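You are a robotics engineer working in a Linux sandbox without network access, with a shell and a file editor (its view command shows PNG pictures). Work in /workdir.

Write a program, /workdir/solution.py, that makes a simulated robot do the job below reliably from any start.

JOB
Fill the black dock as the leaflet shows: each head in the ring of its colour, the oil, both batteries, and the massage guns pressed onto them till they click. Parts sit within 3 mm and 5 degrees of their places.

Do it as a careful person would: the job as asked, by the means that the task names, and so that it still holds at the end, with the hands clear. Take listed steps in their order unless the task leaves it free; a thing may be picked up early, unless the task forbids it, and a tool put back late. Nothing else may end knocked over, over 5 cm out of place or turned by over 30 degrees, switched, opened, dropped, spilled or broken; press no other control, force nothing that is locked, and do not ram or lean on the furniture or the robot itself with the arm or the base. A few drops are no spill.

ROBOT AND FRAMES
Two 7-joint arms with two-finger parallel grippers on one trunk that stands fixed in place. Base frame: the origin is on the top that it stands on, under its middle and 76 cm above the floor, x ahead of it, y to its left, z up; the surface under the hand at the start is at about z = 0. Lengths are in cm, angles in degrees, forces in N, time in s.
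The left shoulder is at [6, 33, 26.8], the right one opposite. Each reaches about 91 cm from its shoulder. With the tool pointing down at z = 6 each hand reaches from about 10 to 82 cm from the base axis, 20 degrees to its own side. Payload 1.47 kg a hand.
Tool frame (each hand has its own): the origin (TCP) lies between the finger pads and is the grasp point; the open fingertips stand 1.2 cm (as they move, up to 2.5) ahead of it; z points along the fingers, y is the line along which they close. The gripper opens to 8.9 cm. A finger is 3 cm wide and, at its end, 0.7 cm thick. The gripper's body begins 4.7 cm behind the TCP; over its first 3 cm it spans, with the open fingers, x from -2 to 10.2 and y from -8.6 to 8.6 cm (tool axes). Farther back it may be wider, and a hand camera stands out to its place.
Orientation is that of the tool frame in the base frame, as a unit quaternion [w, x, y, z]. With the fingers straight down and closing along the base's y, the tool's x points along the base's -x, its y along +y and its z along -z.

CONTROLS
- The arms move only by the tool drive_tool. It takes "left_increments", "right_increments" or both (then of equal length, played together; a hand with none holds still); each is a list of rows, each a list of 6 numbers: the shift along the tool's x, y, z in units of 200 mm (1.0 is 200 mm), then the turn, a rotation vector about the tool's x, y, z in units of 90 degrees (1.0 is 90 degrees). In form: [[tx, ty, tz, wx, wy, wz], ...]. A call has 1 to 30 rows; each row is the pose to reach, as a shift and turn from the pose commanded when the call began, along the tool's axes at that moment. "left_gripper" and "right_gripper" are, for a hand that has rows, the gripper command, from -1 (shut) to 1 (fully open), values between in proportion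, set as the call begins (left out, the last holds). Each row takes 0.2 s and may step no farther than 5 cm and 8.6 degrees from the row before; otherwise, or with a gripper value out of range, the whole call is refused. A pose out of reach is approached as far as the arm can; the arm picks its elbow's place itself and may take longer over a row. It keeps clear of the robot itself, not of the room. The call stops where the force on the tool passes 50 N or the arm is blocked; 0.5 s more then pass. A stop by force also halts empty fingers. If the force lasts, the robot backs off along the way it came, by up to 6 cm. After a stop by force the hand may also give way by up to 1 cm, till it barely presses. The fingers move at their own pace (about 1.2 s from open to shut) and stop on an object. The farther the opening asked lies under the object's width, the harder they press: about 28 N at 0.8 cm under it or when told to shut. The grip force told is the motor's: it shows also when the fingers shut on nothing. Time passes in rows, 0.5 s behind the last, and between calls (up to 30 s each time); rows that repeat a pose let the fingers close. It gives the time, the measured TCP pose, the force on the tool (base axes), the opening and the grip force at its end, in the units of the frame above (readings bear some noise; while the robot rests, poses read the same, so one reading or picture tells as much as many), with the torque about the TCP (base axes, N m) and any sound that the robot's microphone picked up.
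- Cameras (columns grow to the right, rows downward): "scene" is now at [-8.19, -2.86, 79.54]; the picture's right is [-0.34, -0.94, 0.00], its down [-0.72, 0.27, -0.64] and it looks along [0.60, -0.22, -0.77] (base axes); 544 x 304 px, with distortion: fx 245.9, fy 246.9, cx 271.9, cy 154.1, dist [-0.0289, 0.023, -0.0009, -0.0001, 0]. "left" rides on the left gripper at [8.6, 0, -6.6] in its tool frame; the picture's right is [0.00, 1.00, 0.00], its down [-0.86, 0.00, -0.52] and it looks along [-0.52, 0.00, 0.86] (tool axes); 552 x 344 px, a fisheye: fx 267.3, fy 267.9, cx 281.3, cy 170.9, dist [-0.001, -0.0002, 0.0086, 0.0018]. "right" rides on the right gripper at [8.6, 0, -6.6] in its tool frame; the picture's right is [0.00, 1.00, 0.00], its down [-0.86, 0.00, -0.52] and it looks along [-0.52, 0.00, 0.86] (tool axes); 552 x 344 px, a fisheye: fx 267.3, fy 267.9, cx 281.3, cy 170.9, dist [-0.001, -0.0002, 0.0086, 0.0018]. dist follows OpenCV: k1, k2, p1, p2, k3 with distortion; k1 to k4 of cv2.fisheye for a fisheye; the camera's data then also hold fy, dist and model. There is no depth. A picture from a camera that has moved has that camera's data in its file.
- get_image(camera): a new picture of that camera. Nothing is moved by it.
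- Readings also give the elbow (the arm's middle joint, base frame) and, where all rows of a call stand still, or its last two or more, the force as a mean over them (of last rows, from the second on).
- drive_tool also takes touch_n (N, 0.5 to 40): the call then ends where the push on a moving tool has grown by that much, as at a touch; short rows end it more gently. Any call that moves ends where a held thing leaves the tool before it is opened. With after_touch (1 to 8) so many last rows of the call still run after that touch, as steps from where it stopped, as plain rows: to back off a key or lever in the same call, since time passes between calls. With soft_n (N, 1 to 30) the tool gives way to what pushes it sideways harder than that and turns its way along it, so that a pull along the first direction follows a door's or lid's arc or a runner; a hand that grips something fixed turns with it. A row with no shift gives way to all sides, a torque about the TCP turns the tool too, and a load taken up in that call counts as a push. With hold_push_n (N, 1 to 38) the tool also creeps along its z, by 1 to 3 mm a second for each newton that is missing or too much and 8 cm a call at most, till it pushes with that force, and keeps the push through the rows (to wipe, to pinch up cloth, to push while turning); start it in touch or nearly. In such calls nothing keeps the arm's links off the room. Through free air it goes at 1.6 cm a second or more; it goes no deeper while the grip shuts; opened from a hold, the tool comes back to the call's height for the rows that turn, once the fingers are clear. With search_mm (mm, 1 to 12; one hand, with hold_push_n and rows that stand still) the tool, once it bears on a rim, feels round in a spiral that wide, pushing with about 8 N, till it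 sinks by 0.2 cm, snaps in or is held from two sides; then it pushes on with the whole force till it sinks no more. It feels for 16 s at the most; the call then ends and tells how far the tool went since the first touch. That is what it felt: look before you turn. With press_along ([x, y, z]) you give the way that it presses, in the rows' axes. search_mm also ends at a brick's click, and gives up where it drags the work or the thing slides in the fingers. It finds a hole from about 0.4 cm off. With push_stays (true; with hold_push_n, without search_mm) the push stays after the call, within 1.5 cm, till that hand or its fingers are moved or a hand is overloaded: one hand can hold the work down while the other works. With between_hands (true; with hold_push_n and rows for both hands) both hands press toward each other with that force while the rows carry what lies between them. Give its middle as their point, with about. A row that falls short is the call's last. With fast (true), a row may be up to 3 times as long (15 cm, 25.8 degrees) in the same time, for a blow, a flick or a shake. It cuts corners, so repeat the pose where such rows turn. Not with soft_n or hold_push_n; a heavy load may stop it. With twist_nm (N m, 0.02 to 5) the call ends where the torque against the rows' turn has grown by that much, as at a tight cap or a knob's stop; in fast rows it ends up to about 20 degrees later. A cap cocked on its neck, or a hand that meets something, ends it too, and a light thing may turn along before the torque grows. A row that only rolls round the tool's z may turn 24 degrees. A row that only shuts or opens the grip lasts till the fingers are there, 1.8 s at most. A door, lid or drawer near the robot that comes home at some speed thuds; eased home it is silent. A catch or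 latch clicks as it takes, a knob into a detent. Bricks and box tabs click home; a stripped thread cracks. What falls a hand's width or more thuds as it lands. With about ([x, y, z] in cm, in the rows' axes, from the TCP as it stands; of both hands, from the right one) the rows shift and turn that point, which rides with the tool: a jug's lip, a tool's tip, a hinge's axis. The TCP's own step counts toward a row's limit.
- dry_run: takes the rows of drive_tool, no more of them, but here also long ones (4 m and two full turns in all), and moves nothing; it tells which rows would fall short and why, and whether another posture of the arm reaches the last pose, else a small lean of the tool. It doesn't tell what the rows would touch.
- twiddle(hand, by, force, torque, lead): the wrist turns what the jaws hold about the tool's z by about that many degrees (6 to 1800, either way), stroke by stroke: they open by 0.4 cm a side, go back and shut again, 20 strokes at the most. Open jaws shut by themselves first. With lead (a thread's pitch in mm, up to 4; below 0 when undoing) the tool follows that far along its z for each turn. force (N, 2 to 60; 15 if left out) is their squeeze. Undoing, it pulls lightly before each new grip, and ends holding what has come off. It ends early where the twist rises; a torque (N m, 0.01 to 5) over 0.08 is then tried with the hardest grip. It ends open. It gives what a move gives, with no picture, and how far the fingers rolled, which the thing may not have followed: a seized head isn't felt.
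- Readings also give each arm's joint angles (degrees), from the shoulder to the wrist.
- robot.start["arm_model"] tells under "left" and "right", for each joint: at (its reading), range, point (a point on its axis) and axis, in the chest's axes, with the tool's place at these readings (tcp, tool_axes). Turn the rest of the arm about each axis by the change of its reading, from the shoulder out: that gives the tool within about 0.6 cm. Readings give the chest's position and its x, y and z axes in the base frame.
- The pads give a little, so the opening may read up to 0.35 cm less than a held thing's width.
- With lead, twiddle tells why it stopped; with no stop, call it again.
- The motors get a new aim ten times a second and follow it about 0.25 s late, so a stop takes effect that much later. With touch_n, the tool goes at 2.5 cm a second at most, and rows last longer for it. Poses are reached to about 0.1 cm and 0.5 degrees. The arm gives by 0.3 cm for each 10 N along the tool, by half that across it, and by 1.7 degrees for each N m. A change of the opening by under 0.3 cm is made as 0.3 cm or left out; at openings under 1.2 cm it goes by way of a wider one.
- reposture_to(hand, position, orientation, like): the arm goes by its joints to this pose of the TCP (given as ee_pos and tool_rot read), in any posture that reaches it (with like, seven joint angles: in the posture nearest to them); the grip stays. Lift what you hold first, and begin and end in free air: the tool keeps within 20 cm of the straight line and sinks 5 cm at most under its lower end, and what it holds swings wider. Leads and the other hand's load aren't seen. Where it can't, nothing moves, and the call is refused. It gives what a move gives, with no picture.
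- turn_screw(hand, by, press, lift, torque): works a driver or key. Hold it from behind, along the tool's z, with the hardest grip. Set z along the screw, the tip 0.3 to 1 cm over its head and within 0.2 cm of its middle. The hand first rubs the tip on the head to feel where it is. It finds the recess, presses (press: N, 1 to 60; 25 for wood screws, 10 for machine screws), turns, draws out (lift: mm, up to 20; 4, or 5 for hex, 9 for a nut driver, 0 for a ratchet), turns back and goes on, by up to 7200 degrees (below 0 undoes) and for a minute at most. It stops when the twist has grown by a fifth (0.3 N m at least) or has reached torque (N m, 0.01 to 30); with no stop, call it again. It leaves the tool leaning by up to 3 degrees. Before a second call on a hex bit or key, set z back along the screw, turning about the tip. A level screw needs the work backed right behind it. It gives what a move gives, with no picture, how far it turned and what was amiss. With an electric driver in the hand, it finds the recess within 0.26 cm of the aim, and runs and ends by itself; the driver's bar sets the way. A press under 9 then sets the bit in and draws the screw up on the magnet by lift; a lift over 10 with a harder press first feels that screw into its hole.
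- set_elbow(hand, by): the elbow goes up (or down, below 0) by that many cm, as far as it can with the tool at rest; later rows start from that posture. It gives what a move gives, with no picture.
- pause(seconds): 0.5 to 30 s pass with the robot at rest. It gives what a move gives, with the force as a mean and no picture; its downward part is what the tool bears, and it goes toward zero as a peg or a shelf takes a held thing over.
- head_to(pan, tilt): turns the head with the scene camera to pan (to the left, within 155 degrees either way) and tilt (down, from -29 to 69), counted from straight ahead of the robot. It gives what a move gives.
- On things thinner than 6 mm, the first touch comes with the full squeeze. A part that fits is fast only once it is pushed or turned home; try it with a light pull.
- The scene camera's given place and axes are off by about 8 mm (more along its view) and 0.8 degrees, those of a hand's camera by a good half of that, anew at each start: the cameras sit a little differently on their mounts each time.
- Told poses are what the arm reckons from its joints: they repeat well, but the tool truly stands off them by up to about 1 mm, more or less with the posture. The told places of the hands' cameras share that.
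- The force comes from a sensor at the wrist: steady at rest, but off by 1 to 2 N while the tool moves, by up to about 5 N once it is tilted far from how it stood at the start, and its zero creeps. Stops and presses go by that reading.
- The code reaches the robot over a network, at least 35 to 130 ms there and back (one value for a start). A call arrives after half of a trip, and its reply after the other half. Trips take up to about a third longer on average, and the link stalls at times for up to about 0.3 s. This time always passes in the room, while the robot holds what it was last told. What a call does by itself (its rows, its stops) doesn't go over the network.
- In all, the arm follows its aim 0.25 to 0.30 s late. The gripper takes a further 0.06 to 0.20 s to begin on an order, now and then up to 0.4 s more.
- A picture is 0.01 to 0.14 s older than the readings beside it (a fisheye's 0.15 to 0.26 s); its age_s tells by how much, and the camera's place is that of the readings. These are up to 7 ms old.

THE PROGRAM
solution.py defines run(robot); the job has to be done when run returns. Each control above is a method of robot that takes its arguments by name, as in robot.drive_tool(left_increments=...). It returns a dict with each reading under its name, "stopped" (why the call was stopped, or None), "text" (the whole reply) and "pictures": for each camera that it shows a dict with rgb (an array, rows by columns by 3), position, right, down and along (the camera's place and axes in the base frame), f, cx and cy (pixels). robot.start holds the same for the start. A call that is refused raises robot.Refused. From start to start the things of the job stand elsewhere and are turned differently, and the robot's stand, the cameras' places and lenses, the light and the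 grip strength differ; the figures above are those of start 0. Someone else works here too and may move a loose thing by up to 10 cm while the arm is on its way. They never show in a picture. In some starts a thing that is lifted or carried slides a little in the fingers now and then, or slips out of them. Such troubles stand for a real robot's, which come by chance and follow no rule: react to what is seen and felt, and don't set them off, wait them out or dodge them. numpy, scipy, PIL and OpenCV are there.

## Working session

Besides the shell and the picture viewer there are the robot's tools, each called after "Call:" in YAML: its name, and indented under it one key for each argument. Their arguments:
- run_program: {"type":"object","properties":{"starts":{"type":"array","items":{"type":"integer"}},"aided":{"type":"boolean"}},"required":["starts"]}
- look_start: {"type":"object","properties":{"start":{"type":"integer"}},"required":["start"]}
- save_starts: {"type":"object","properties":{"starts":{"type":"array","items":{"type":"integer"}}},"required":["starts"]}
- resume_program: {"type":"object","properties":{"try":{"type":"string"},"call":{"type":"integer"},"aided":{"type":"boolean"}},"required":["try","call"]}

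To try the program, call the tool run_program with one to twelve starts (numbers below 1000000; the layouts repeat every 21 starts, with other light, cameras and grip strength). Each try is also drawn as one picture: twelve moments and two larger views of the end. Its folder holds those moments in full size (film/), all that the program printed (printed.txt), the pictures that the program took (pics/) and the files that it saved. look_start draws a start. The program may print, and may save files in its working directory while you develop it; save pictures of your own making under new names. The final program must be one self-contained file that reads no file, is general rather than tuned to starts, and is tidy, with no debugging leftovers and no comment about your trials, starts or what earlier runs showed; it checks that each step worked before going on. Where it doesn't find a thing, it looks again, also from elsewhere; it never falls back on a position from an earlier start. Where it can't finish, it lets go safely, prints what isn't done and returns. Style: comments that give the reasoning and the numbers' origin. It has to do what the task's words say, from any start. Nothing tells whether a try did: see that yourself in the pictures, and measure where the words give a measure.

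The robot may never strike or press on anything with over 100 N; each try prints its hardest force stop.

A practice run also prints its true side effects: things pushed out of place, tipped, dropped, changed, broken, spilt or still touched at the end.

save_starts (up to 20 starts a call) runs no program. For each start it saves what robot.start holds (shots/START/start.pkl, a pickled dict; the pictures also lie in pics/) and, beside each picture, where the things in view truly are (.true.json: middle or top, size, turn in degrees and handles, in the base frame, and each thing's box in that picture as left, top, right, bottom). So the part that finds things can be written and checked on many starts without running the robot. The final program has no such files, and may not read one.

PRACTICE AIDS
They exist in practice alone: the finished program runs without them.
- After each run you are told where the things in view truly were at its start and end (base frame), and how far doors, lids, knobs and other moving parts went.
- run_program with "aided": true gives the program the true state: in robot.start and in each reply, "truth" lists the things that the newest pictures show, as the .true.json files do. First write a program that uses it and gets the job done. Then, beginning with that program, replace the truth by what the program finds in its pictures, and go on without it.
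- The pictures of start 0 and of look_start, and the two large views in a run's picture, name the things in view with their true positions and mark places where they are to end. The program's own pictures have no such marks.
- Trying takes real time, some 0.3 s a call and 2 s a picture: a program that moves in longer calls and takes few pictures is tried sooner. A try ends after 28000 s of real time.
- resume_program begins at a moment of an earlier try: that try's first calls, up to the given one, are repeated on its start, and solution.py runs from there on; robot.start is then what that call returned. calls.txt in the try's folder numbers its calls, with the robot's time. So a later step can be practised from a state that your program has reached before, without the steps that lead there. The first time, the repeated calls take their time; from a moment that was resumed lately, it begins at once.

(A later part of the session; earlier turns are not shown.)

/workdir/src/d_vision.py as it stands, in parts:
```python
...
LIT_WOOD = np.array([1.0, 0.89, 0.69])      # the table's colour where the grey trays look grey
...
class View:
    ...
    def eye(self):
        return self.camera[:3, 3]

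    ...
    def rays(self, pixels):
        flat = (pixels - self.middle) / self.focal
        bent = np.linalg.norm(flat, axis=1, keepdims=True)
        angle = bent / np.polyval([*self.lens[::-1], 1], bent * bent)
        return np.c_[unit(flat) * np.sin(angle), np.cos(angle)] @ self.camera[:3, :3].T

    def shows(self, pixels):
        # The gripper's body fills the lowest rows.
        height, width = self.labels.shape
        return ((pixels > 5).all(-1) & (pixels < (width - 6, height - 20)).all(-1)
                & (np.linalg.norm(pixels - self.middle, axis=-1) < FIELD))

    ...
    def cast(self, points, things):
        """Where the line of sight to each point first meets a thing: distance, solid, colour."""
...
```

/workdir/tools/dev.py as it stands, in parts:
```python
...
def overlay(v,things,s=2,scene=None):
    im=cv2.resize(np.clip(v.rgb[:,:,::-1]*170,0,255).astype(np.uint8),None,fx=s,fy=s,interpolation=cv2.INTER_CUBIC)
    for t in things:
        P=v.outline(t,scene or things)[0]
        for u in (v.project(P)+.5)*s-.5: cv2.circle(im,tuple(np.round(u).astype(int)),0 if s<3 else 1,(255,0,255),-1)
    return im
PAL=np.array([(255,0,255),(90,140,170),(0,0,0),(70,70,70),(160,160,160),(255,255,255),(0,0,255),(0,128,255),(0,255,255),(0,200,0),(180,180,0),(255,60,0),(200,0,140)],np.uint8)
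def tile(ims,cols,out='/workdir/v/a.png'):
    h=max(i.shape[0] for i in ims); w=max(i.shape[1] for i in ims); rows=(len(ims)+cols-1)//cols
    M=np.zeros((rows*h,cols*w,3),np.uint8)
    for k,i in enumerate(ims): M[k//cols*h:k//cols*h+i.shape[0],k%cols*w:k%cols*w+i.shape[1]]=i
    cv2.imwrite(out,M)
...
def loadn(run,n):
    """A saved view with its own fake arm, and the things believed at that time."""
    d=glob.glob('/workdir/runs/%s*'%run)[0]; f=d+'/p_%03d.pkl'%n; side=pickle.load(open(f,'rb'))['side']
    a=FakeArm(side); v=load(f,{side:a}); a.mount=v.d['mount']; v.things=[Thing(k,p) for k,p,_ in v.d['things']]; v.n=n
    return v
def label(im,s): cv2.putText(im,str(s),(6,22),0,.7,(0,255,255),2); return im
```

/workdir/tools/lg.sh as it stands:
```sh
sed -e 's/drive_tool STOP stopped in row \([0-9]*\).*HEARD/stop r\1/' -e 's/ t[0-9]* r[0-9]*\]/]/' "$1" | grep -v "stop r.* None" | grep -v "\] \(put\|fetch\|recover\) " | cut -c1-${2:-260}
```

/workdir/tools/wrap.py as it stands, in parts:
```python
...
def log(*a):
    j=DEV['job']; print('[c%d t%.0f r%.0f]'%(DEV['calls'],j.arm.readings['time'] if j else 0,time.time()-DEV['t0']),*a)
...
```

Call:
run_program:
  starts: [2,14,16,6,13,3]
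  aided: true

```text
start 2: the program ran to its end; ended at 770 s after 339 calls; force stops 0; side effects: none; picture: runs/017_start2/film.png
truly, at the start (base frame, cm): massage gun dock middle [59.1, -20.3, 1.4], turned 86.0 degrees; ball massage head middle [64.7, 0.2, 3.9], turned 92.0 degrees; flat massage head middle [64.2, 16.2, 3.0], turned 92.0 degrees; bullet massage head middle [67.7, -44.6, 3.8], turned 81.0 degrees; fork massage head middle [64.5, 8.2, 3.6], turned 92.0 degrees; wedge massage head middle [65.1, -60.4, 3.6], turned 81.0 degrees; cushion massage head middle [64.7, -51.5, 3.5], turned 58.0 degrees; massage oil bottle middle [59.5, -40.6, 5.4], turned 81.0 degrees; gun battery middle [56.1, -61.3, 4.1], turned 81.0 degrees; gun battery middle [55.4, 18.3, 4.1], turned 92.0 degrees; massage gun middle [57.8, -51.0, 6.0], turned 171.0 degrees; massage gun middle [56.8, 2.7, 3.0], turned 4.0 degrees; right massage gun parts tray middle [59.8, 8.0, 1.0], turned 92.0 degrees; massage gun dock leaflet middle [25.2, -14.5, 13.3], turned 88.0 degrees; left massage gun parts tray middle [61.8, -51.7, 1.0], turned 81.0 degrees; table box left latch middle [36.3, 37.7, 11.9], turned to 148.0 degrees (shut 0.0, open 150.0)
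truly, at the end (base frame, cm): massage gun dock middle [59.1, -20.3, 1.4], turned 86.0 degrees; ball massage head middle [65.7, -28.4, 4.3], turned 95.0 degrees; flat massage head middle [66.3, -20.8, 3.4], turned 69.0 degrees; bullet massage head middle [66.9, -13.4, 4.2], turned 114.0 degrees; fork massage head middle [59.9, -27.8, 4.0], turned 86.0 degrees; wedge massage head middle [60.5, -20.4, 4.0], turned 86.0 degrees; cushion massage head middle [61.1, -13.0, 3.9], turned 99.0 degrees; massage oil bottle middle [53.2, -19.8, 5.8], turned 144.0 degrees; gun battery middle [53.7, -12.3, 4.5], turned -95.0 degrees; gun battery middle [52.6, -27.3, 4.5], turned 85.0 degrees; massage gun middle [53.1, -27.3, 11.9], turned 86.0 degrees; massage gun middle [54.2, -12.4, 11.9], turned 85.0 degrees; table box left latch middle [36.3, 37.7, 11.9], turned to 148.0 degrees (shut 0.0, open 150.0); storage box middle [36.0, 55.0, 8.0], turned 91.0 degrees; green t-shirt middle [58.7, 53.0, 3.0], its own corners (two of the hem, then the upper outer ends) [[66.4, 50.9, 0.2], [59.8, 55.9, 0.5], [59.9, 61.6, 0.1], [64.2, 44.1, 0.1]], the middle of its top edge [48.8, 55.5, 0.9], 18% lying open; left massage gun parts tray middle [61.8, -51.7, 1.0], turned 81.0 degrees
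truly, parts that move: table box left latch turns from 0 (shut) to 150 (open) degrees: 148 at the start, 148 to 148 on the way, 148 at the end
The dock is filled and both guns have clicked.
[c339 t770 r855] end

start 14: the program ran to its end; ended at 697 s after 331 calls; force stops 0; side effects: none; picture: runs/017_start14/film.png
truly, at the start (base frame, cm): massage gun dock middle [57.1, -21.2, 1.4], turned 86.0 degrees; ball massage head middle [64.4, -1.2, 3.9], turned 90.0 degrees; flat massage head middle [64.3, 14.8, 3.0], turned 90.0 degrees; bullet massage head middle [66.7, -41.7, 3.8], turned 90.0 degrees; fork massage head middle [64.3, 6.8, 3.6], turned 90.0 degrees; wedge massage head middle [66.7, -57.7, 3.6], turned 90.0 degrees; cushion massage head middle [65.9, -47.0, 3.5], turned -123.0 degrees; massage oil bottle middle [58.0, -39.1, 5.4], turned 90.0 degrees; gun battery middle [58.0, -60.1, 4.1], turned 90.0 degrees; gun battery middle [55.6, 17.1, 4.1], turned 90.0 degrees; massage gun middle [58.0, -49.6, 6.0], turned 180.0 degrees; massage gun middle [58.1, 1.1, 2.6], turned 61.0 degrees; massage gun dock leaflet middle [23.0, -8.5, 13.3], turned 96.0 degrees; right massage gun parts tray middle [59.6, 6.8, 1.0], turned 90.0 degrees; left massage gun parts tray middle [62.0, -49.7, 1.0], turned 90.0 degrees; tee shirt middle [16.4, -51.0, 2.2], its own corners (two of the hem, then the upper outer ends) [[-9.1, -39.6, 0.3], [-9.0, -55.9, 0.9], [25.4, -60.5, 3.5], [26.5, -40.3, 4.6]], the middle of its top edge [38.5, -51.4, 0.8], 34% lying open
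truly, at the end (base frame, cm): massage gun dock middle [57.1, -21.2, 1.4], turned 86.0 degrees; ball massage head middle [63.9, -29.1, 4.3], turned 63.0 degrees; flat massage head middle [64.4, -21.7, 3.4], turned 57.0 degrees; bullet massage head middle [64.8, -14.2, 4.2], turned 105.0 degrees; fork massage head middle [58.0, -28.7, 4.0], turned 88.0 degrees; wedge massage head middle [58.5, -21.3, 4.0], turned 86.0 degrees; cushion massage head middle [59.1, -13.9, 3.9], turned -133.0 degrees; massage oil bottle middle [51.2, -20.8, 5.8], turned 147.0 degrees; gun battery middle [51.6, -13.3, 4.5], turned -94.0 degrees; gun battery middle [50.7, -28.2, 4.5], turned 86.0 degrees; massage gun middle [51.2, -28.3, 11.9], turned 86.0 degrees; massage gun middle [52.1, -13.3, 11.9], turned 86.0 degrees; table box left latch middle [36.3, 37.7, 11.9], turned to 148.0 degrees (shut 0.0, open 150.0); storage box middle [36.0, 55.0, 8.0], turned 91.0 degrees; green t-shirt middle [58.7, 53.0, 3.0], its own corners (two of the hem, then the upper outer ends) [[66.4, 50.9, 0.2], [59.8, 55.9, 0.5], [59.9, 61.6, 0.1], [64.2, 44.1, 0.1]], the middle of its top edge [48.8, 55.5, 0.9], 18% lying open; left massage gun parts tray middle [62.0, -49.7, 1.0], turned 90.0 degrees
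truly, parts that move: table box left latch turns from 0 (shut) to 150 (open) degrees: 148 at the start, 148 to 148 on the way, 148 at the end
The dock is filled and both guns have clicked.
[c331 t698 r775] end

start 16: the program ran to its end; ended at 727 s after 332 calls; force stops 0; side effects: none; picture: runs/017_start16/film.png
truly, at the start (base frame, cm): massage gun dock middle [62.1, -20.2, 1.4], turned 95.0 degrees; ball massage head middle [65.3, 1.8, 3.9], turned 87.0 degrees; flat massage head middle [66.0, 17.8, 3.0], turned 87.0 degrees; bullet massage head middle [65.5, -44.4, 3.8], turned 93.0 degrees; fork massage head middle [65.6, 9.9, 3.6], turned 87.0 degrees; wedge massage head middle [66.4, -60.3, 3.6], turned 93.0 degrees; cushion massage head middle [64.8, -49.6, 3.5], turned -81.0 degrees; massage oil bottle middle [56.7, -42.3, 5.4], turned 93.0 degrees; gun battery middle [57.9, -63.2, 4.1], turned 93.0 degrees; gun battery middle [57.4, 20.6, 4.1], turned 87.0 degrees; massage gun middle [57.3, -52.7, 6.0], turned -177.0 degrees; massage gun middle [57.0, 6.4, 3.0], turned -20.0 degrees; massage gun dock leaflet middle [26.1, -7.3, 13.3], turned 88.0 degrees; left massage gun parts tray middle [61.3, -52.6, 1.0], turned 93.0 degrees; tee shirt middle [16.4, -51.0, 2.2], its own corners (two of the hem, then the upper outer ends) [[-9.1, -39.6, 0.3], [-9.0, -55.9, 0.9], [25.4, -60.5, 3.5], [26.5, -40.3, 4.6]], the middle of its top edge [38.5, -51.4, 0.8], 34% lying open; table box left latch middle [36.3, 37.7, 11.9], turned to 148.0 degrees (shut 0.0, open 150.0)
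truly, at the end (base frame, cm): massage gun dock middle [62.1, -20.1, 1.4], turned 95.0 degrees; ball massage head middle [69.9, -27.0, 4.3], turned 80.0 degrees; flat massage head middle [69.3, -19.4, 3.4], turned 29.0 degrees; bullet massage head middle [68.7, -12.0, 4.2], turned 120.0 degrees; fork massage head middle [64.1, -27.4, 4.0], turned 96.0 degrees; wedge massage head middle [63.5, -20.0, 4.0], turned 95.0 degrees; cushion massage head middle [62.9, -12.5, 3.9], turned -109.0 degrees; massage oil bottle middle [56.2, -20.6, 5.8], turned 153.0 degrees; gun battery middle [55.5, -13.1, 4.5], turned -85.0 degrees; gun battery middle [56.8, -28.1, 4.5], turned 95.0 degrees; massage gun middle [56.0, -13.1, 11.9], turned 95.0 degrees; massage gun middle [57.3, -28.0, 11.9], turned 95.0 degrees; table box left latch middle [36.3, 37.7, 11.9], turned to 148.0 degrees (shut 0.0, open 150.0); storage box middle [36.0, 55.0, 8.0], turned 91.0 degrees; green t-shirt middle [58.7, 53.0, 3.0], its own corners (two of the hem, then the upper outer ends) [[66.4, 50.9, 0.2], [59.8, 55.9, 0.5], [59.9, 61.6, 0.1], [64.2, 44.1, 0.1]], the middle of its top edge [48.8, 55.5, 0.9], 18% lying open; left massage gun parts tray middle [61.3, -52.6, 1.0], turned 93.0 degrees
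truly, parts that move: table box left latch turns from 0 (shut) to 150 (open) degrees: 148 at the start, 148 to 148 on the way, 148 at the end; table box right latch turns from 0 (shut) to 150 (open) degrees: 148 at the start, 148 to 148 on the way, 148 at the end
The dock is filled and both guns have clicked.
[c332 t727 r799] end

start 6: the program ran to its end; ended at 1134 s after 553 calls; force stops 0; side effects: none; picture: runs/017_start6/film.png
truly, at the start (base frame, cm): massage gun dock middle [56.2, -20.6, 1.4], turned 90.0 degrees; ball massage head middle [65.6, 1.8, 3.9], turned 98.0 degrees; flat massage head middle [63.5, 17.6, 3.0], turned 98.0 degrees; bullet massage head middle [66.7, -41.4, 3.8], turned 89.0 degrees; fork massage head middle [64.5, 9.7, 3.6], turned 98.0 degrees; wedge massage head middle [66.5, -57.4, 3.6], turned 89.0 degrees; cushion massage head middle [66.6, -49.4, 3.5], turned 89.0 degrees; massage oil bottle middle [58.0, -38.7, 5.4], turned 89.0 degrees; gun battery middle [57.7, -59.6, 4.1], turned 89.0 degrees; gun battery middle [54.5, 18.8, 4.1], turned 98.0 degrees; massage gun middle [57.9, -49.2, 6.0], turned 179.0 degrees; massage gun middle [55.7, 4.1, 3.0], turned -30.0 degrees; massage gun dock leaflet middle [26.5, -12.0, 13.3], turned 85.0 degrees; left massage gun parts tray middle [61.9, -49.3, 1.0], turned 89.0 degrees; tee shirt middle [16.4, -51.0, 2.2], its own corners (two of the hem, then the upper outer ends) [[-9.1, -39.6, 0.3], [-9.0, -55.9, 0.9], [25.4, -60.5, 3.5], [26.5, -40.3, 4.6]], the middle of its top edge [38.5, -51.4, 0.8], 34% lying open; right massage gun parts tray middle [59.9, 9.0, 1.0], turned 98.0 degrees
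truly, at the end (base frame, cm): massage gun dock middle [56.2, -20.6, 1.4], turned 90.0 degrees; ball massage head middle [63.4, -28.1, 4.3], turned 75.0 degrees; flat massage head middle [63.4, -20.6, 3.4], turned 32.0 degrees; bullet massage head middle [63.5, -13.1, 4.2], turned 110.0 degrees; fork massage head middle [57.7, -28.0, 4.0], turned 89.0 degrees; wedge massage head middle [57.6, -20.6, 4.0], turned 89.0 degrees; cushion massage head middle [57.7, -13.0, 3.9], turned 113.0 degrees; massage oil bottle middle [50.3, -20.5, 5.8], turned 153.0 degrees; gun battery middle [50.3, -13.0, 4.5], turned -90.0 degrees; gun battery middle [46.0, 0.1, 3.7], turned 120.0 degrees; massage gun middle [57.9, -49.2, 6.0], turned 179.0 degrees; massage gun middle [50.8, -13.0, 11.9], turned 89.0 degrees; table box left latch middle [36.3, 37.7, 11.9], turned to 148.0 degrees (shut 0.0, open 150.0); storage box middle [36.0, 55.0, 8.0], turned 91.0 degrees; green t-shirt middle [58.7, 53.0, 3.0], its own corners (two of the hem, then the upper outer ends) [[66.4, 50.9, 0.2], [59.8, 55.9, 0.5], [59.9, 61.6, 0.1], [64.2, 44.1, 0.1]], the middle of its top edge [48.8, 55.5, 0.9], 18% lying open; left massage gun parts tray middle [61.9, -49.3, 1.0], turned 89.0 degrees
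truly, parts that move: table box left latch turns from 0 (shut) to 150 (open) degrees: 148 at the start, 148 to 148 on the way, 148 at the end
Not done: battery, gun
[c553 t1134 r1203] end

start 13: the program ran to its end; ended at 1997 s after 853 calls; force stops 0; side effects: none; picture: runs/017_start13/film.png
truly, at the start (base frame, cm): massage gun dock middle [56.3, -26.0, 1.4], turned 86.0 degrees; ball massage head middle [61.2, -5.3, 3.9], turned 85.0 degrees; flat massage head middle [62.5, 10.7, 3.0], turned 85.0 degrees; bullet massage head middle [61.3, -48.7, 3.8], turned 91.0 degrees; fork massage head middle [61.9, 2.7, 3.6], turned 85.0 degrees; wedge massage head middle [61.7, -64.7, 3.6], turned 91.0 degrees; cushion massage head middle [59.1, -57.9, 3.5], turned -35.0 degrees; massage oil bottle middle [52.6, -46.3, 5.4], turned 91.0 degrees; gun battery middle [53.0, -67.3, 4.1], turned 91.0 degrees; gun battery middle [54.1, 13.8, 4.1], turned 85.0 degrees; massage gun middle [52.8, -56.8, 6.0], turned -179.0 degrees; massage gun middle [52.5, -1.2, 3.0], turned -26.0 degrees; massage gun dock leaflet middle [25.2, -16.3, 13.3], turned 83.0 degrees; left massage gun parts tray middle [56.8, -56.8, 1.0], turned 91.0 degrees; right massage gun parts tray middle [57.2, 3.1, 1.0], turned 85.0 degrees; tee shirt middle [11.4, -56.0, 2.2], its own corners (two of the hem, then the upper outer ends) [[-14.1, -44.6, 0.3], [-14.0, -60.9, 0.9], [20.4, -65.5, 3.5], [21.5, -45.3, 4.6]], the middle of its top edge [33.5, -56.4, 0.8], 34% lying open
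truly, at the end (base frame, cm): massage gun dock middle [56.4, -25.9, 1.4], turned 86.0 degrees; ball massage head middle [63.1, -33.9, 4.3], turned 70.0 degrees; flat massage head middle [63.6, -26.3, 3.4], turned 55.0 degrees; bullet massage head middle [64.1, -18.8, 4.2], turned 116.0 degrees; fork massage head middle [57.3, -33.4, 4.0], turned 86.0 degrees; wedge massage head middle [57.9, -26.0, 4.0], turned 86.0 degrees; cushion massage head middle [58.2, -18.6, 3.9], turned -12.0 degrees; massage oil bottle middle [50.5, -25.5, 5.8], turned 140.0 degrees; gun battery middle [50.9, -18.0, 4.5], turned -94.0 degrees; gun battery middle [50.0, -33.0, 4.5], turned 86.0 degrees; massage gun middle [51.4, -18.0, 11.9], turned 86.0 degrees; massage gun middle [50.5, -33.1, 12.0], turned 87.0 degrees; table box left latch middle [31.3, 32.7, 11.9], turned to 148.0 degrees (shut 0.0, open 150.0); storage box middle [31.0, 50.0, 8.0], turned 91.0 degrees; green t-shirt middle [53.7, 48.0, 3.0], its own corners (two of the hem, then the upper outer ends) [[61.4, 45.9, 0.2], [54.8, 50.9, 0.5], [54.9, 56.6, 0.1], [59.2, 39.1, 0.1]], the middle of its top edge [43.8, 50.5, 0.9], 18% lying open; left massage gun parts tray middle [56.8, -56.8, 1.0], turned 91.0 degrees
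truly, parts that move: table box left latch turns from 0 (shut) to 150 (open) degrees: 148 at the start, 148 to 148 on the way, 148 at the end; table box right latch turns from 0 (shut) to 150 (open) degrees: 148 at the start, 148 to 148 on the way, 148 at the end
Looking again: stopped in row 18 (right hand): the held thing left the tool; the commanded pose is now the measured one
Not done: battery, gun
[c853 t1997 r1823] end

start 3: the program ran to its end; ended at 8477 s after 3511 calls; force stops 0; side effects: none; picture: runs/017_start3/film.png
truly, at the start (base frame, cm): massage gun dock middle [62.0, -22.1, 1.4], turned 91.0 degrees; ball massage head middle [66.1, -1.6, 3.9], turned 92.0 degrees; flat massage head middle [65.6, 14.4, 3.0], turned 92.0 degrees; bullet massage head middle [66.1, -42.4, 3.8], turned 95.0 degrees; fork massage head middle [64.0, 4.9, 3.6], turned -152.0 degrees; wedge massage head middle [67.6, -58.4, 3.6], turned 95.0 degrees; cushion massage head middle [66.8, -50.4, 3.5], turned 95.0 degrees; massage oil bottle middle [57.2, -40.6, 5.4], turned 95.0 degrees; gun battery middle [59.1, -61.6, 4.1], turned 95.0 degrees; gun battery middle [56.9, 16.6, 4.1], turned 92.0 degrees; massage gun middle [58.2, -51.1, 6.0], turned -175.0 degrees; massage gun middle [57.2, 6.1, 6.0], turned 2.0 degrees; massage gun dock leaflet middle [29.1, -7.4, 13.3], turned 84.0 degrees; right massage gun parts tray middle [61.2, 6.3, 1.0], turned 92.0 degrees; left massage gun parts tray middle [62.2, -50.8, 1.0], turned 95.0 degrees; table box left latch middle [36.3, 37.7, 11.9], turned to 148.0 degrees (shut 0.0, open 150.0)
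truly, at the end (base frame, cm): massage gun dock middle [62.0, -22.1, 1.4], turned 91.0 degrees; ball massage head middle [69.4, -29.4, 4.3], turned 70.0 degrees; flat massage head middle [69.3, -21.9, 3.4], turned 75.0 degrees; bullet massage head middle [69.1, -14.4, 4.2], turned 125.0 degrees; fork massage head middle [46.1, -16.2, 3.2], turned -150.0 degrees; wedge massage head middle [63.5, -22.1, 4.0], turned 91.0 degrees; cushion massage head middle [63.3, -14.5, 3.9], turned 123.0 degrees; massage oil bottle middle [46.2, -23.9, 5.0], turned 89.0 degrees; gun battery middle [55.8, -14.8, 4.5], turned -89.0 degrees; gun battery middle [46.1, -35.9, 3.7], turned 90.0 degrees; massage gun middle [45.8, -68.1, 5.6], turned 60.0 degrees; massage gun middle [45.9, -3.9, 5.6], turned -60.0 degrees; table box left latch middle [36.3, 37.7, 11.9], turned to 148.0 degrees (shut 0.0, open 150.0); storage box middle [36.0, 55.0, 8.0], turned 91.0 degrees; green t-shirt middle [58.7, 53.0, 3.0], its own corners (two of the hem, then the upper outer ends) [[66.4, 50.9, 0.2], [59.8, 55.9, 0.5], [59.9, 61.6, 0.1], [64.2, 44.1, 0.1]], the middle of its top edge [48.8, 55.5, 0.9], 18% lying open; left massage gun parts tray middle [62.2, -50.8, 1.0], turned 95.0 degrees
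truly, parts that move: table box left latch turns from 0 (shut) to 150 (open) degrees: 148 at the start, 148 to 148 on the way, 148 at the end; table box right latch turns from 0 (shut) to 150 (open) degrees: 148 at the start, 148 to 148 on the way, 148 at the end
Looking again: stopped in row 18 (right hand): the arm was blocked (upper arm on something outside); the commanded pose is now the measured one
Looking again: stopped in row 19 (right hand): the arm was blocked (upper arm on something outside); the commanded pose is now the measured one
Looking again: stopped in row 21 (right hand): the arm was blocked (forearm on something outside); the commanded pose is now the measured one
Not done: cushion, fork, oil, battery, battery, gun, gun
[c3511 t8477 r8442] end
```

```bash
cd /workdir; sh tools/lg.sh runs/017_start6/log.txt 190 | awk '/take r battery/{f++} f>=2' | head -34; echo ......; sh tools/lg.sh runs/017_start3/log.txt 170 | awk '/take . fork/{f++} f>=1' | head -40
```

```text
[c190] take r battery [54.2 18.7  6.5] y-172 l15 c2.53 q[ 15.  10.   8. 121.   1.  49. -66.]
[c193]  check [44] battery 0.87/1 d0.11 a0.4 err[ 0.08 -0.09 -0.09] y-1 t0/0 | gun 0.82/1 d0.26 a2.7  | tray 0.78/1 d0.28 a0.4 
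[c195]  feel left -0.03 F [ 0.2 -0.4  0. ] off [ 0.06 -0.04 -0.01]
[c199]  hold 45 battery ['0.69', '0.69', '0.69', '0.69', '0.69'] d [-0.03  0.04 -0.08] rot [-0. -0.  0.] w3.39 err[ 0.05 -0.12  0.07] y0 t0/0
[c202]  hold 46 battery ['0.71', '0.71', '0.67', '0.69', '0.67'] d [-0.02  0.03 -0.  ] rot [-0. -0.  0.] w3.39 err[ 0.06 -0.08  0.01] y0 t0/0
[c202]  check [46] gun 0.81/1 d0.25 a9.1  | cushion 0.79/1 d0.14 a0.5  | battery 0.75/1 d0.15 a0.2 
[c202] lower r battery [45.6 -0.1  6. ] y-150 l15 c2.96 SPOT q[ 34.  11.   5. 131.  -8.  23.  17.]
[c204]  feel left 0.38 F [ 0.3 -0.4  0. ] off [ 0.06 -0.02  0.38]
[c208]  check [47] gun 0.78/1 d0.01 a1.1  | cushion 0.80/1 d0.15 a0.3  | battery 0.81/1 d0.16 a0.1  | battery 0.90/1 d0.06 a0.6 err[ 0.05 -0.11 -0.09] y-1 t0/0
[c208] take r battery [45.7 -0.2  6.1] y-151 l15 c3.00 q[ 34.   5.   6. 134.  -6.  26.  16.]
[c211]  check [48] gun 0.82/1 d0.04 a1.1  | cushion 0.80/1 d0.14 a0.2  | battery 0.75/1 d0.15 a0.2  | battery 0.81/1 d0.01 a0.2 err[ 0.05 -0.1  -0.09] y-0 t0/0
[c213]  feel left 0.02 F [ 0.2 -0.3  0. ] off [-0.05 -0.04  0.01]
[c217]  hold 49 battery ['0.76', '0.76', '0.77', '0.69', '0.77'] d [0.04 0.09 0.07] rot [ 0. -0.  0.] w3.39 err[ 0.03 -0.06 -0.07] y0 t0/1
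[c220]  hold 50 battery ['0.70', '0.70', '0.76', '0.69', '0.76'] d [ 0.03 -0.05 -0.05] rot [ 0. -0.  0.] w3.39 err[ 0.04 -0.1  -0.02] y-0 t0/1
[c220]  check [50] gun 0.81/1 d0.05 a2.1  | cushion 0.75/1 d0.16 a0.4  | battery 0.75/1 d0.16 a0.2 
[c220] lower r battery [45.5 -0.2  6.1] y-150 l15 c2.96 SPOT q[ 33.  11.   7. 131.  -9.  23.  18.]
[c222]  feel left 0.32 F [ 0.5 -0.3  0. ] off [-0.03  0.03  0.32]
[c226]  check [51] gun 0.82/1 d0.07 a3.4  | cushion 0.79/1 d0.17 a0.2  | battery 0.82/1 d0.17 a0.2  | battery 0.89/1 d0.05 a0.8 err[ 0.06 -0.08 -0.09] y-1 t0/0
[c226] take r battery [45.6 -0.2  6.1] y-151 l15 c3.00 q[ 32.   5.   8. 134.  -7.  26.  16.]
[c229]  check [52] gun 0.72/1 d0.04 a2.5  | cushion 0.81/1 d0.15 a0.2  | battery 0.81/1 d0.16 a0.2  | battery 0.91/1 d0.02 a0.1 err[ 0.08 -0.09 -0.09] y-1 t0/0
[c231]  feel left -0.01 F [ 0.2 -0.3  0.2] off [-0.   -0.05 -0.02]
[c235]  hold 53 battery ['0.78', '0.17', '0.75', '0.78', '0.75'] d [ 0.03  0.07 -0.08] rot [-0. -0.  0.] w3.39 err[ 0.02 -0.11 -0.02] y0 t0/0
[c238]  hold 54 battery ['0.78', '0.78', '0.83', '0.78', '0.83'] d [ 0.01 -0.05  0.04] rot [-0. -0.  0.] w3.39 err[ 0.02 -0.09 -0.  ] y-0 t0/0
[c238]  check [54] gun 0.82/1 d0.03 a1.6  | cushion 0.83/1 d0.13 a0.5  | battery 0.75/1 d0.14 a0.0 
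[c238] lower r battery [45.6 -0.2  6. ] y-150 l15 c2.96 SPOT q[ 32.  11.   8. 131. -10.  23.  19.]
[c240]  feel left 0.34 F [ 0.4 -0.1  0.1] off [0.05 0.05 0.34]
[c244]  check [55] gun 0.80/1 d0.04 a3.7  | cushion 0.79/1 d0.16 a0.2  | battery 0.82/1 d0.15 a0.0  | battery 0.81/1 d0.06 a0.9 err[ 0.06 -0.1  -0.09] y-1 t0/0
[c244] take r battery [45.7 -0.2  6.1] y-151 l15 c3.00 q[ 32.   5.   9. 134.  -8.  26.  18.]
[c247]  check [56] gun 0.79/1 d0.17 a1.7  | cushion 0.81/1 d0.16 a0.1  | battery 0.81/1 d0.17 a0.4  | battery 0.85/1 d0.02 a0.1 err[ 0.07 -0.12 -0.09] y-1 t0/0
[c249]  feel left -0.07 F [ 0.1 -0.4  0.2] off [ 0.03 -0.03 -0.07]
[c253]  hold 57 battery ['0.69', '0.69', '0.71', '0.71', '0.71'] d [ 0.01  0.06 -0.11] rot [-0. -0.  0.] w3.39 err[ 0.11 -0.06  0.04] y0 t0/0
[c256]  hold 58 battery ['0.69', '0.69', '0.70', '0.68', '0.69'] d [ 0.   -0.01  0.02] rot [-0. -0.  0.] w3.39 err[ 0.08 -0.09  0.01] y-0 t0/0
[c256]  check [58] gun 0.83/1 d0.16 a5.2  | cushion 0.74/1 d0.14 a0.6  | battery 0.74/1 d0.15 a0.2 
[c256] lower r battery [45.6 -0.2  6. ] y-150 l15 c2.96 SPOT q[ 32.  12.   8. 131. -11.  23.  19.]
......
[c129] take l fork [64.1  4.9  7.3] y117 l0 c3.00 q[ 46.  17.  13. 105. -71.  31.  61.]
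[c132]  check [32] battery 0.83/1 d0.12 a0.0  | ball 1.00/1 d0.16 a0.4  | fork 0.91/1 d0.12 a0.2 err[0.01 0.16 0.05] y-0 t0/0 | tray 0.81/1 d0.21 a0.2 
[c134]  feel left -0.03 F [0.1 0.  0.1] off [-0.02  0.07 -0.03]
[c138]  hold 33 fork ['0.89', '0.89', '0.84', '0.90', '0.85'] d [-0.01  0.04  0.09] rot [-0. -0.  0.] w4.31 err[ 0.01  0.14 -0.05] y0 t0/1
[c141]  hold 34 fork ['0.84', '0.84', '0.82', '0.85', '0.80'] d [-0.03  0.02 -0.02] rot [-0. -0.  0.] w4.31 err[-0.02  0.12  0.04] y-0 t0/0
[c141]  check [34] cushion 0.83/1 d0.12 a0.1 
[c141] lower l fork [ 46.1 -16.    6.9] y120 l0 c2.79 SPOT q[ 35.  40.  21.  83. -16.  60.  -0.]
[c143]  feel left 0.26 F [-0.3  1.2  3.2] off [ 0.09 -0.07  0.26]
[c147]  check [35] cushion 0.83/1 d0.11 a0.1  | fork 0.88/1 d0.19 a0.3 err[0.04 0.07 0.05] y-0 t0/0
[c147] go_home l 
[c149] take r fork [ 46.1 -16.1   6.9] y120 l0 c2.67 q[-17.  -6.  -2. 102.  -0.  84. -20.]
[c152]  check [36] LOST cushion 0.00/1 d0.01 a0.1 err[-0.05 -0.09 -0.05] y0 t0/0 | LOST gun 0.28/1 d0.08 a0.8 err[ 0.06  0.06 -0.05] y0 t0/0 | fork 0.82/1 d0.08 a0.2 err[
[c153]    elbow [ -5.   1.  27. 132.  -0.  48.  84.] [ -5.   1.  27. 132.  -0.  48.  84.]
[c153] survey r 
[c154]    elbow [ -5.   1.  27. 132.  -0.  48.  84.] [ -5.   1.  27. 132.  -0.  48.  84.]
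[c158]    elbow [  1.   7.  31. 109.  -8.  64.  80.] [  1.   7.  31. 109.  -8.  64.  80.]
[c162]    elbow [  6. -14.  29. 135.  13.  34.  -9.] [  6. -14.  29. 135.  13.  34.  -9.]
[c165]  check [37, 38, 39] fork 0.66/2 d0.05 a0.0 err[ 0.03 -0.06  0.05] y-1 t0/0
[c165]  search [37, 38, 39] [46. -4.  3.] not: gun 0.38 cushion 0.31 hunches []
[c166]    elbow [ 12.   7.  30. 109.   0.  64. -74.] [ 12.   7.  30. 109.   0.  64. -74.]
[c176]  check [40, 41, 42] dock 0.66/3 d0.05 a0.0 err[-0.03 -0.03  0.02] y0 t0/0 | ball 0.95/3 d0.14 a0.1 err[ 0.01 -0.01 -0.06] y-0 t0/0 | wedge 0.89/3 d0.07 a1.0 err[-0
[c176]  search [40, 41, 42] [ 63. -15.   3.] not:  hunches []
      found gun 0.69 [45.95 -3.86  5.55] yaw -60 tilt 0 err[ 0.05  0.04 -0.05] y-0 t0/0 
      found cushion 0.74 [ 63.27 -14.54   3.82] yaw 89 tilt 0 err[-0.03 -0.04 -0.08] y0 t0/0 RIDER
[c176] take r fork [ 46.1 -16.2   6.9] y119 l0 c2.65 q[  4.  14.  21. 102.  -2.  54. -76.]
[c180]  check [43] fork 0.74/1 d0.04 a0.2 err[ 0.02 -0.04  0.05] y-0 t0/0 | LOST gun 0.30/1 d0.03 a1.2 err[ 0.04  0.06 -0.05] y1 t0/0 | LOST cushion 0.02/1 d0.04 a0.1 err
[c180] survey r 
[c189]  check [44, 45, 46] fork 0.62/2 d0.03 a1.0 err[-0.   -0.04  0.05] y0 t0/0
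[c189]  search [44, 45, 46] [46. -4.  3.] not: gun 0.35 cushion 0.23 hunches []
[c199]  check [47, 48, 49] dock 0.62/3 d0.02 a0.0 err[-0.03 -0.04  0.02] y0 t0/0 | ball 0.96/3 d0.01 a0.0 err[ 0.02 -0.01 -0.06] y0 t0/0 | wedge 0.90/3 d0.08 a0.6 err[-0.
[c199]  search [47, 48, 49] [ 63. -15.   3.] not:  hunches []
      found gun 0.64 [45.94 -3.87  5.55] yaw -60 tilt 0 err[ 0.04  0.03 -0.05] y-0 t0/0 
      found cushion 0.71 [ 63.26 -14.55   3.8 ] yaw 87 tilt 0 err[-0.04 -0.05 -0.1 ] y0 t0/0 RIDER
[c199] take r fork [ 46.1 -16.2   6.9] y119 l0 c2.66 q[ 12.  14.  12. 102.   1.  55. -77.]
[c203]  check [50] fork 0.74/1 d0.05 a0.2 err[ 0.02 -0.04  0.05] y-0 t0/0 | LOST gun 0.25/1 d0.01 a0.9 err[ 0.04  0.02 -0.05] y1 t0/0 | LOST cushion 0.00/1 d0.03 a0.1 err
[c203] survey r 
[c212]  check [51, 52, 53] fork 0.63/2 d0.00 a1.8 err[ 0.02 -0.04  0.05] y1 t0/0
[c212]  search [51, 52, 53] [46. -4.  3.] not: gun 0.35 cushion 0.27 hunches []
[c222]  check [54, 55, 56] dock 0.64/3 d0.01 a0.0 err[-0.04 -0.05  0.02] y0 t0/0 | ball 0.93/3 d0.02 a0.4 err[ 0.   -0.02 -0.06] y-0 t0/0 | wedge 0.90/3 d0.08 a0.8 err[-0
[c222]  search [54, 55, 56] [ 63. -15.   3.] not:  hunches []
```

```bash
cd /workdir; export OMP_NUM_THREADS=1; cat > /tmp/t.py <<'EOF'
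exec(open('/workdir/tools/dev.py').read())
ims=[]
for n in (36,43):
    v=loadn('017_start3',n)
    ims.append(label(overlay(v,[t for t in v.things if t.kind in('gun','cushion','fork')],2,v.things),n)[:,:900])
    ims.append(cv2.resize(PAL[v.labels],None,fx=2,fy=2,interpolation=0)[:,:900])
tile(ims,2)
EOF
python /tmp/t.py
```

```text
(no output)
```

View /workdir/v/a.png

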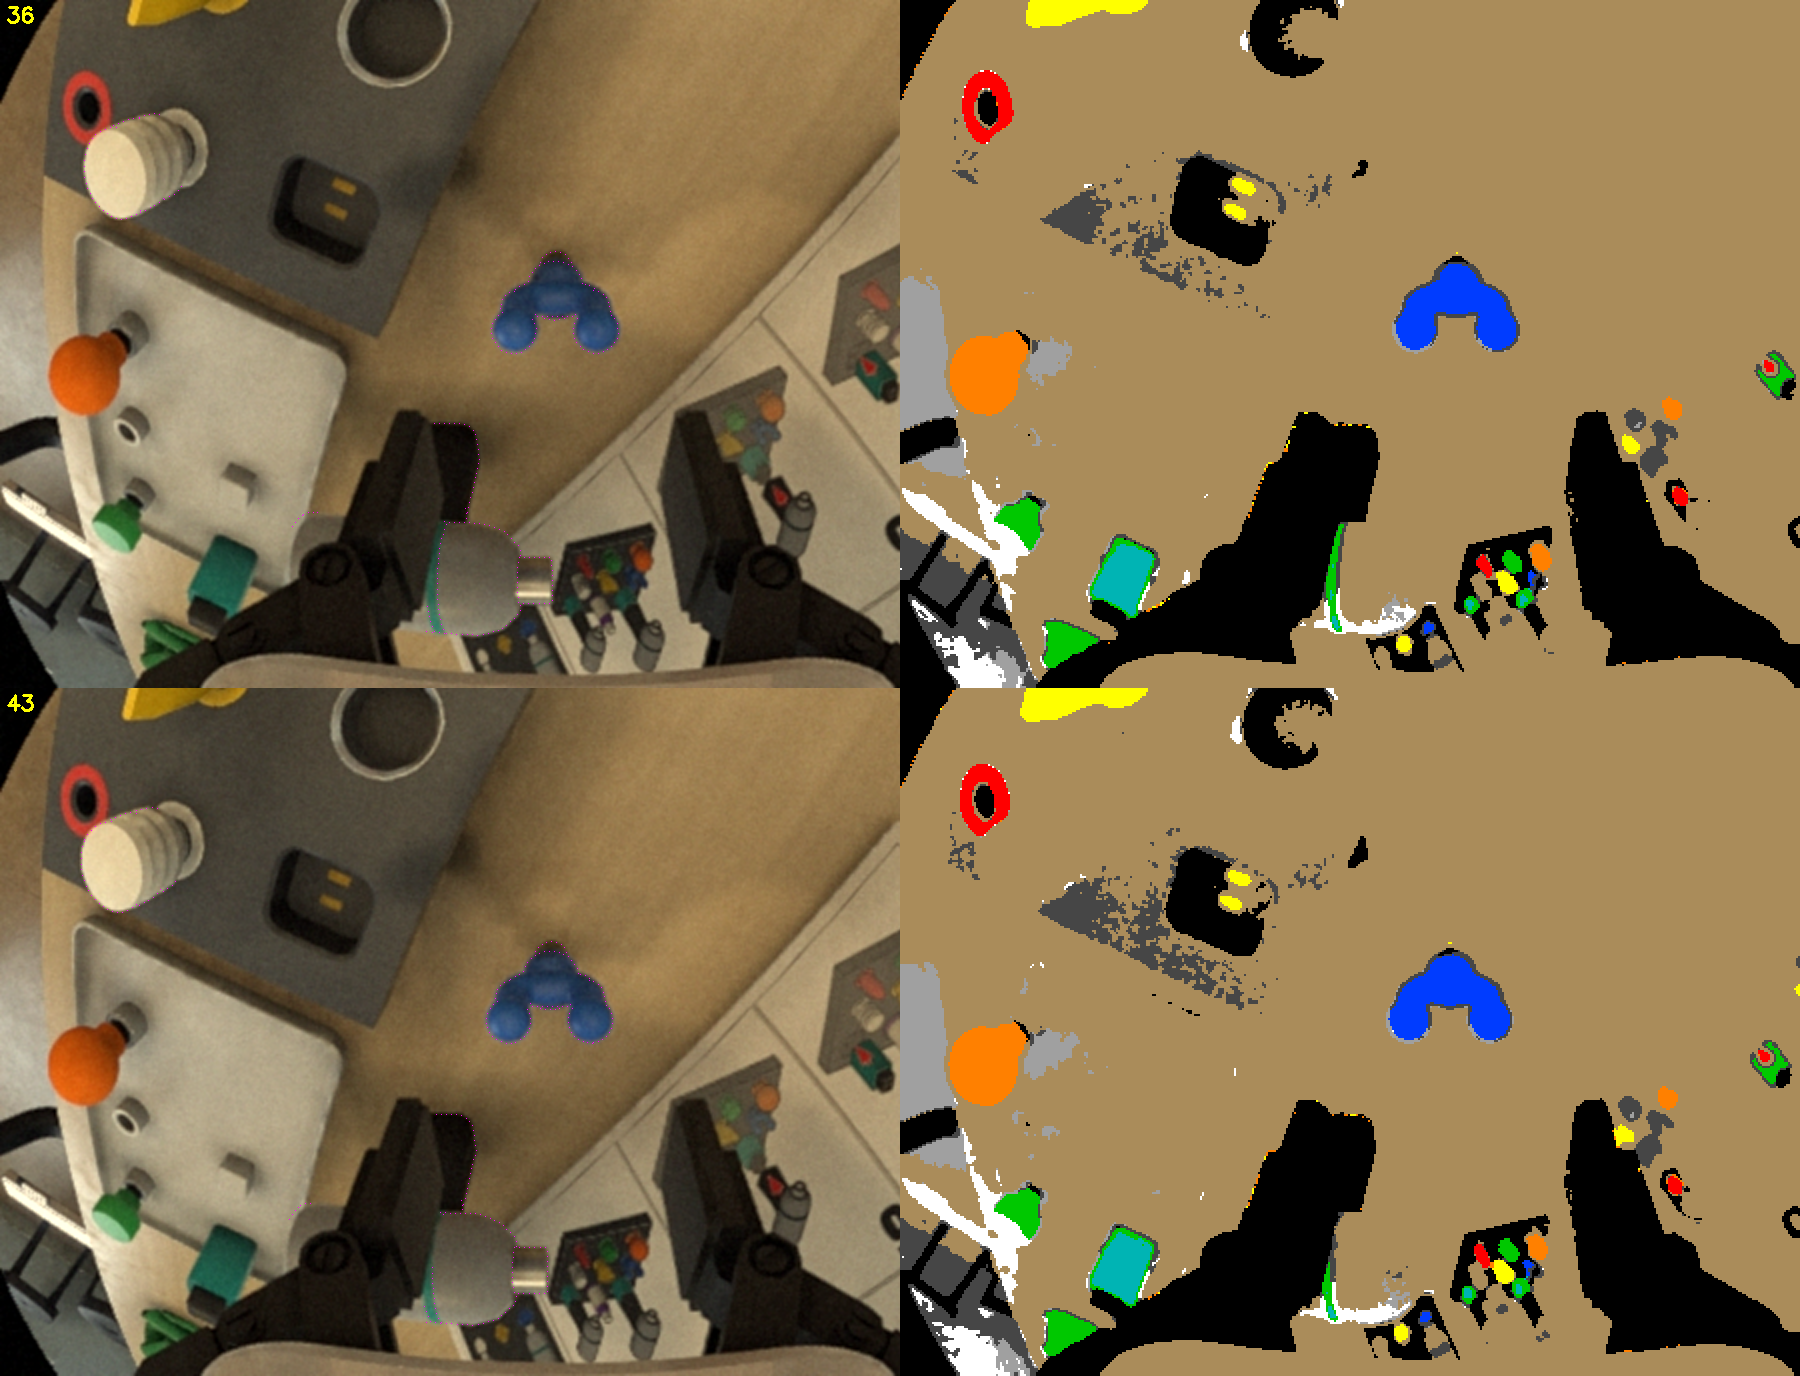

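```bash
cd /workdir; export OMP_NUM_THREADS=1; cat > /tmp/t.py <<'EOF'
exec(open('/workdir/tools/dev.py').read())
def stats(v):
    raw=v.d['pic']['rgb'].astype(float)/255
    g=np.stack(np.meshgrid(np.arange(10,542,6),np.arange(10,320,6)),-1).reshape(-1,2)
    g=g[v.shows(g.astype(float))]; rays=v.rays(g.astype(float)); 
    dep,sol,col=v.cast(v.eye+rays,v.things+v.blockers)
    spots=v.eye+rays*(-v.eye[2]/np.minimum(rays[:,2:],-1e-3))
    wood=(col=='nothing')&(spots[:,0]>42)&(spots[:,0]<68)&(spots[:,1]>-90)&(spots[:,1]<25)
    px=raw[g[:,1],g[:,0]]; out=[]
    for m in (wood,col=='tray',col=='slate'):
        p=px[m]
        if len(p)<40: out.append([np.nan]*3); continue
        p=p[p[:,0]>=np.percentile(p[:,0],60)]; c=np.median(p,0); out.append([c[0],np.log(c[0]/c[2]),np.log(c[0]/c[1])])
    used=np.median((raw/np.maximum(v.rgb,1e-3))[raw.min(2)>.1],0)*LIT_WOOD
    return np.array(out+[[used[0],np.log(used[0]/used[2]),np.log(used[0]/used[1])]])
import warnings; warnings.simplefilter('ignore')
for d in sys.argv[1:]:
    S=[]
    for n in range(13,62,2):
        try: v=loadn(d,n)
        except Exception: break
        if v.d['side']=='right': S.append(stats(v))
    S=np.array(S); lo,hi=np.nanmin(S,0),np.nanmax(S,0)
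    print(d,' | '.join('%s R%.2f-%.2f rb%.2f..%.2f rg%.2f..%.2f'%(k,lo[i,0],hi[i,0],lo[i,1],hi[i,1],lo[i,2],hi[i,2]) for i,k in enumerate(['wood','tray','slate','used']) if k!='slate'))
EOF
python /tmp/t.py 017_start3 017_start6 017_start13 017_start2 017_start14 > /tmp/h1.txt & python /tmp/t.py 017_start16 016_start0 016_start5 016_start9 015_start8 > /tmp/h2.txt; wait; cat /tmp/h1.txt /tmp/h2.txt
```

```text
017_start3 wood R0.53-0.67 rb0.57..0.69 rg0.21..0.27 | tray R0.55-0.69 rb0.20..0.31 rg0.11..0.15 | used R0.54-0.68 rb0.29..0.66 rg0.15..0.25
017_start6 wood R0.42-0.55 rb0.30..0.39 rg0.07..0.10 | tray R0.44-0.57 rb-0.02..0.01 rg-0.04..-0.03 | used R0.46-0.55 rb0.34..0.37 rg0.08..0.10
017_start13 wood R0.51-0.71 rb0.29..0.38 rg0.06..0.12 | tray R0.50-0.67 rb-0.01..0.02 rg-0.02..0.01 | used R0.57-0.70 rb0.32..0.40 rg0.08..0.13
017_start2 wood R0.41-0.56 rb0.27..0.39 rg0.08..0.12 | tray R0.44-0.58 rb-0.04..0.02 rg-0.04..-0.01 | used R0.43-0.57 rb0.28..0.38 rg0.09..0.12
017_start14 wood R0.43-0.58 rb0.37..0.46 rg0.10..0.15 | tray R0.43-0.58 rb0.01..0.08 rg-0.02..0.02 | used R0.47-0.58 rb0.39..0.46 rg0.12..0.14
017_start16 wood R0.41-0.51 rb0.29..0.34 rg0.11..0.14 | tray R0.41-0.59 rb-0.08..-0.03 rg-0.02..0.00 | used R0.41-0.51 rb0.28..0.33 rg0.11..0.13
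016_start0 wood R0.47-0.62 rb0.33..0.38 rg0.11..0.13 | tray R0.46-0.62 rb-0.01..0.02 rg-0.01..0.01 | used R0.42-0.61 rb0.33..0.39 rg0.11..0.14
016_start5 wood R0.46-0.63 rb0.30..0.37 rg0.08..0.10 | tray R0.52-0.68 rb-0.02..0.00 rg-0.03..-0.02 | used R0.50-0.63 rb0.30..0.37 rg0.09..0.10
016_start9 wood R0.38-0.51 rb0.33..0.41 rg0.11..0.15 | tray R0.40-0.58 rb-0.07..0.02 rg-0.03..0.00 | used R0.41-0.49 rb0.33..0.39 rg0.12..0.15
015_start8 wood R0.32-0.40 rb0.32..0.44 rg0.08..0.16 | tray R0.28-0.43 rb-0.01..0.07 rg-0.01..0.05 | used R0.33-0.40 rb0.38..0.42 rg0.13..0.16
```

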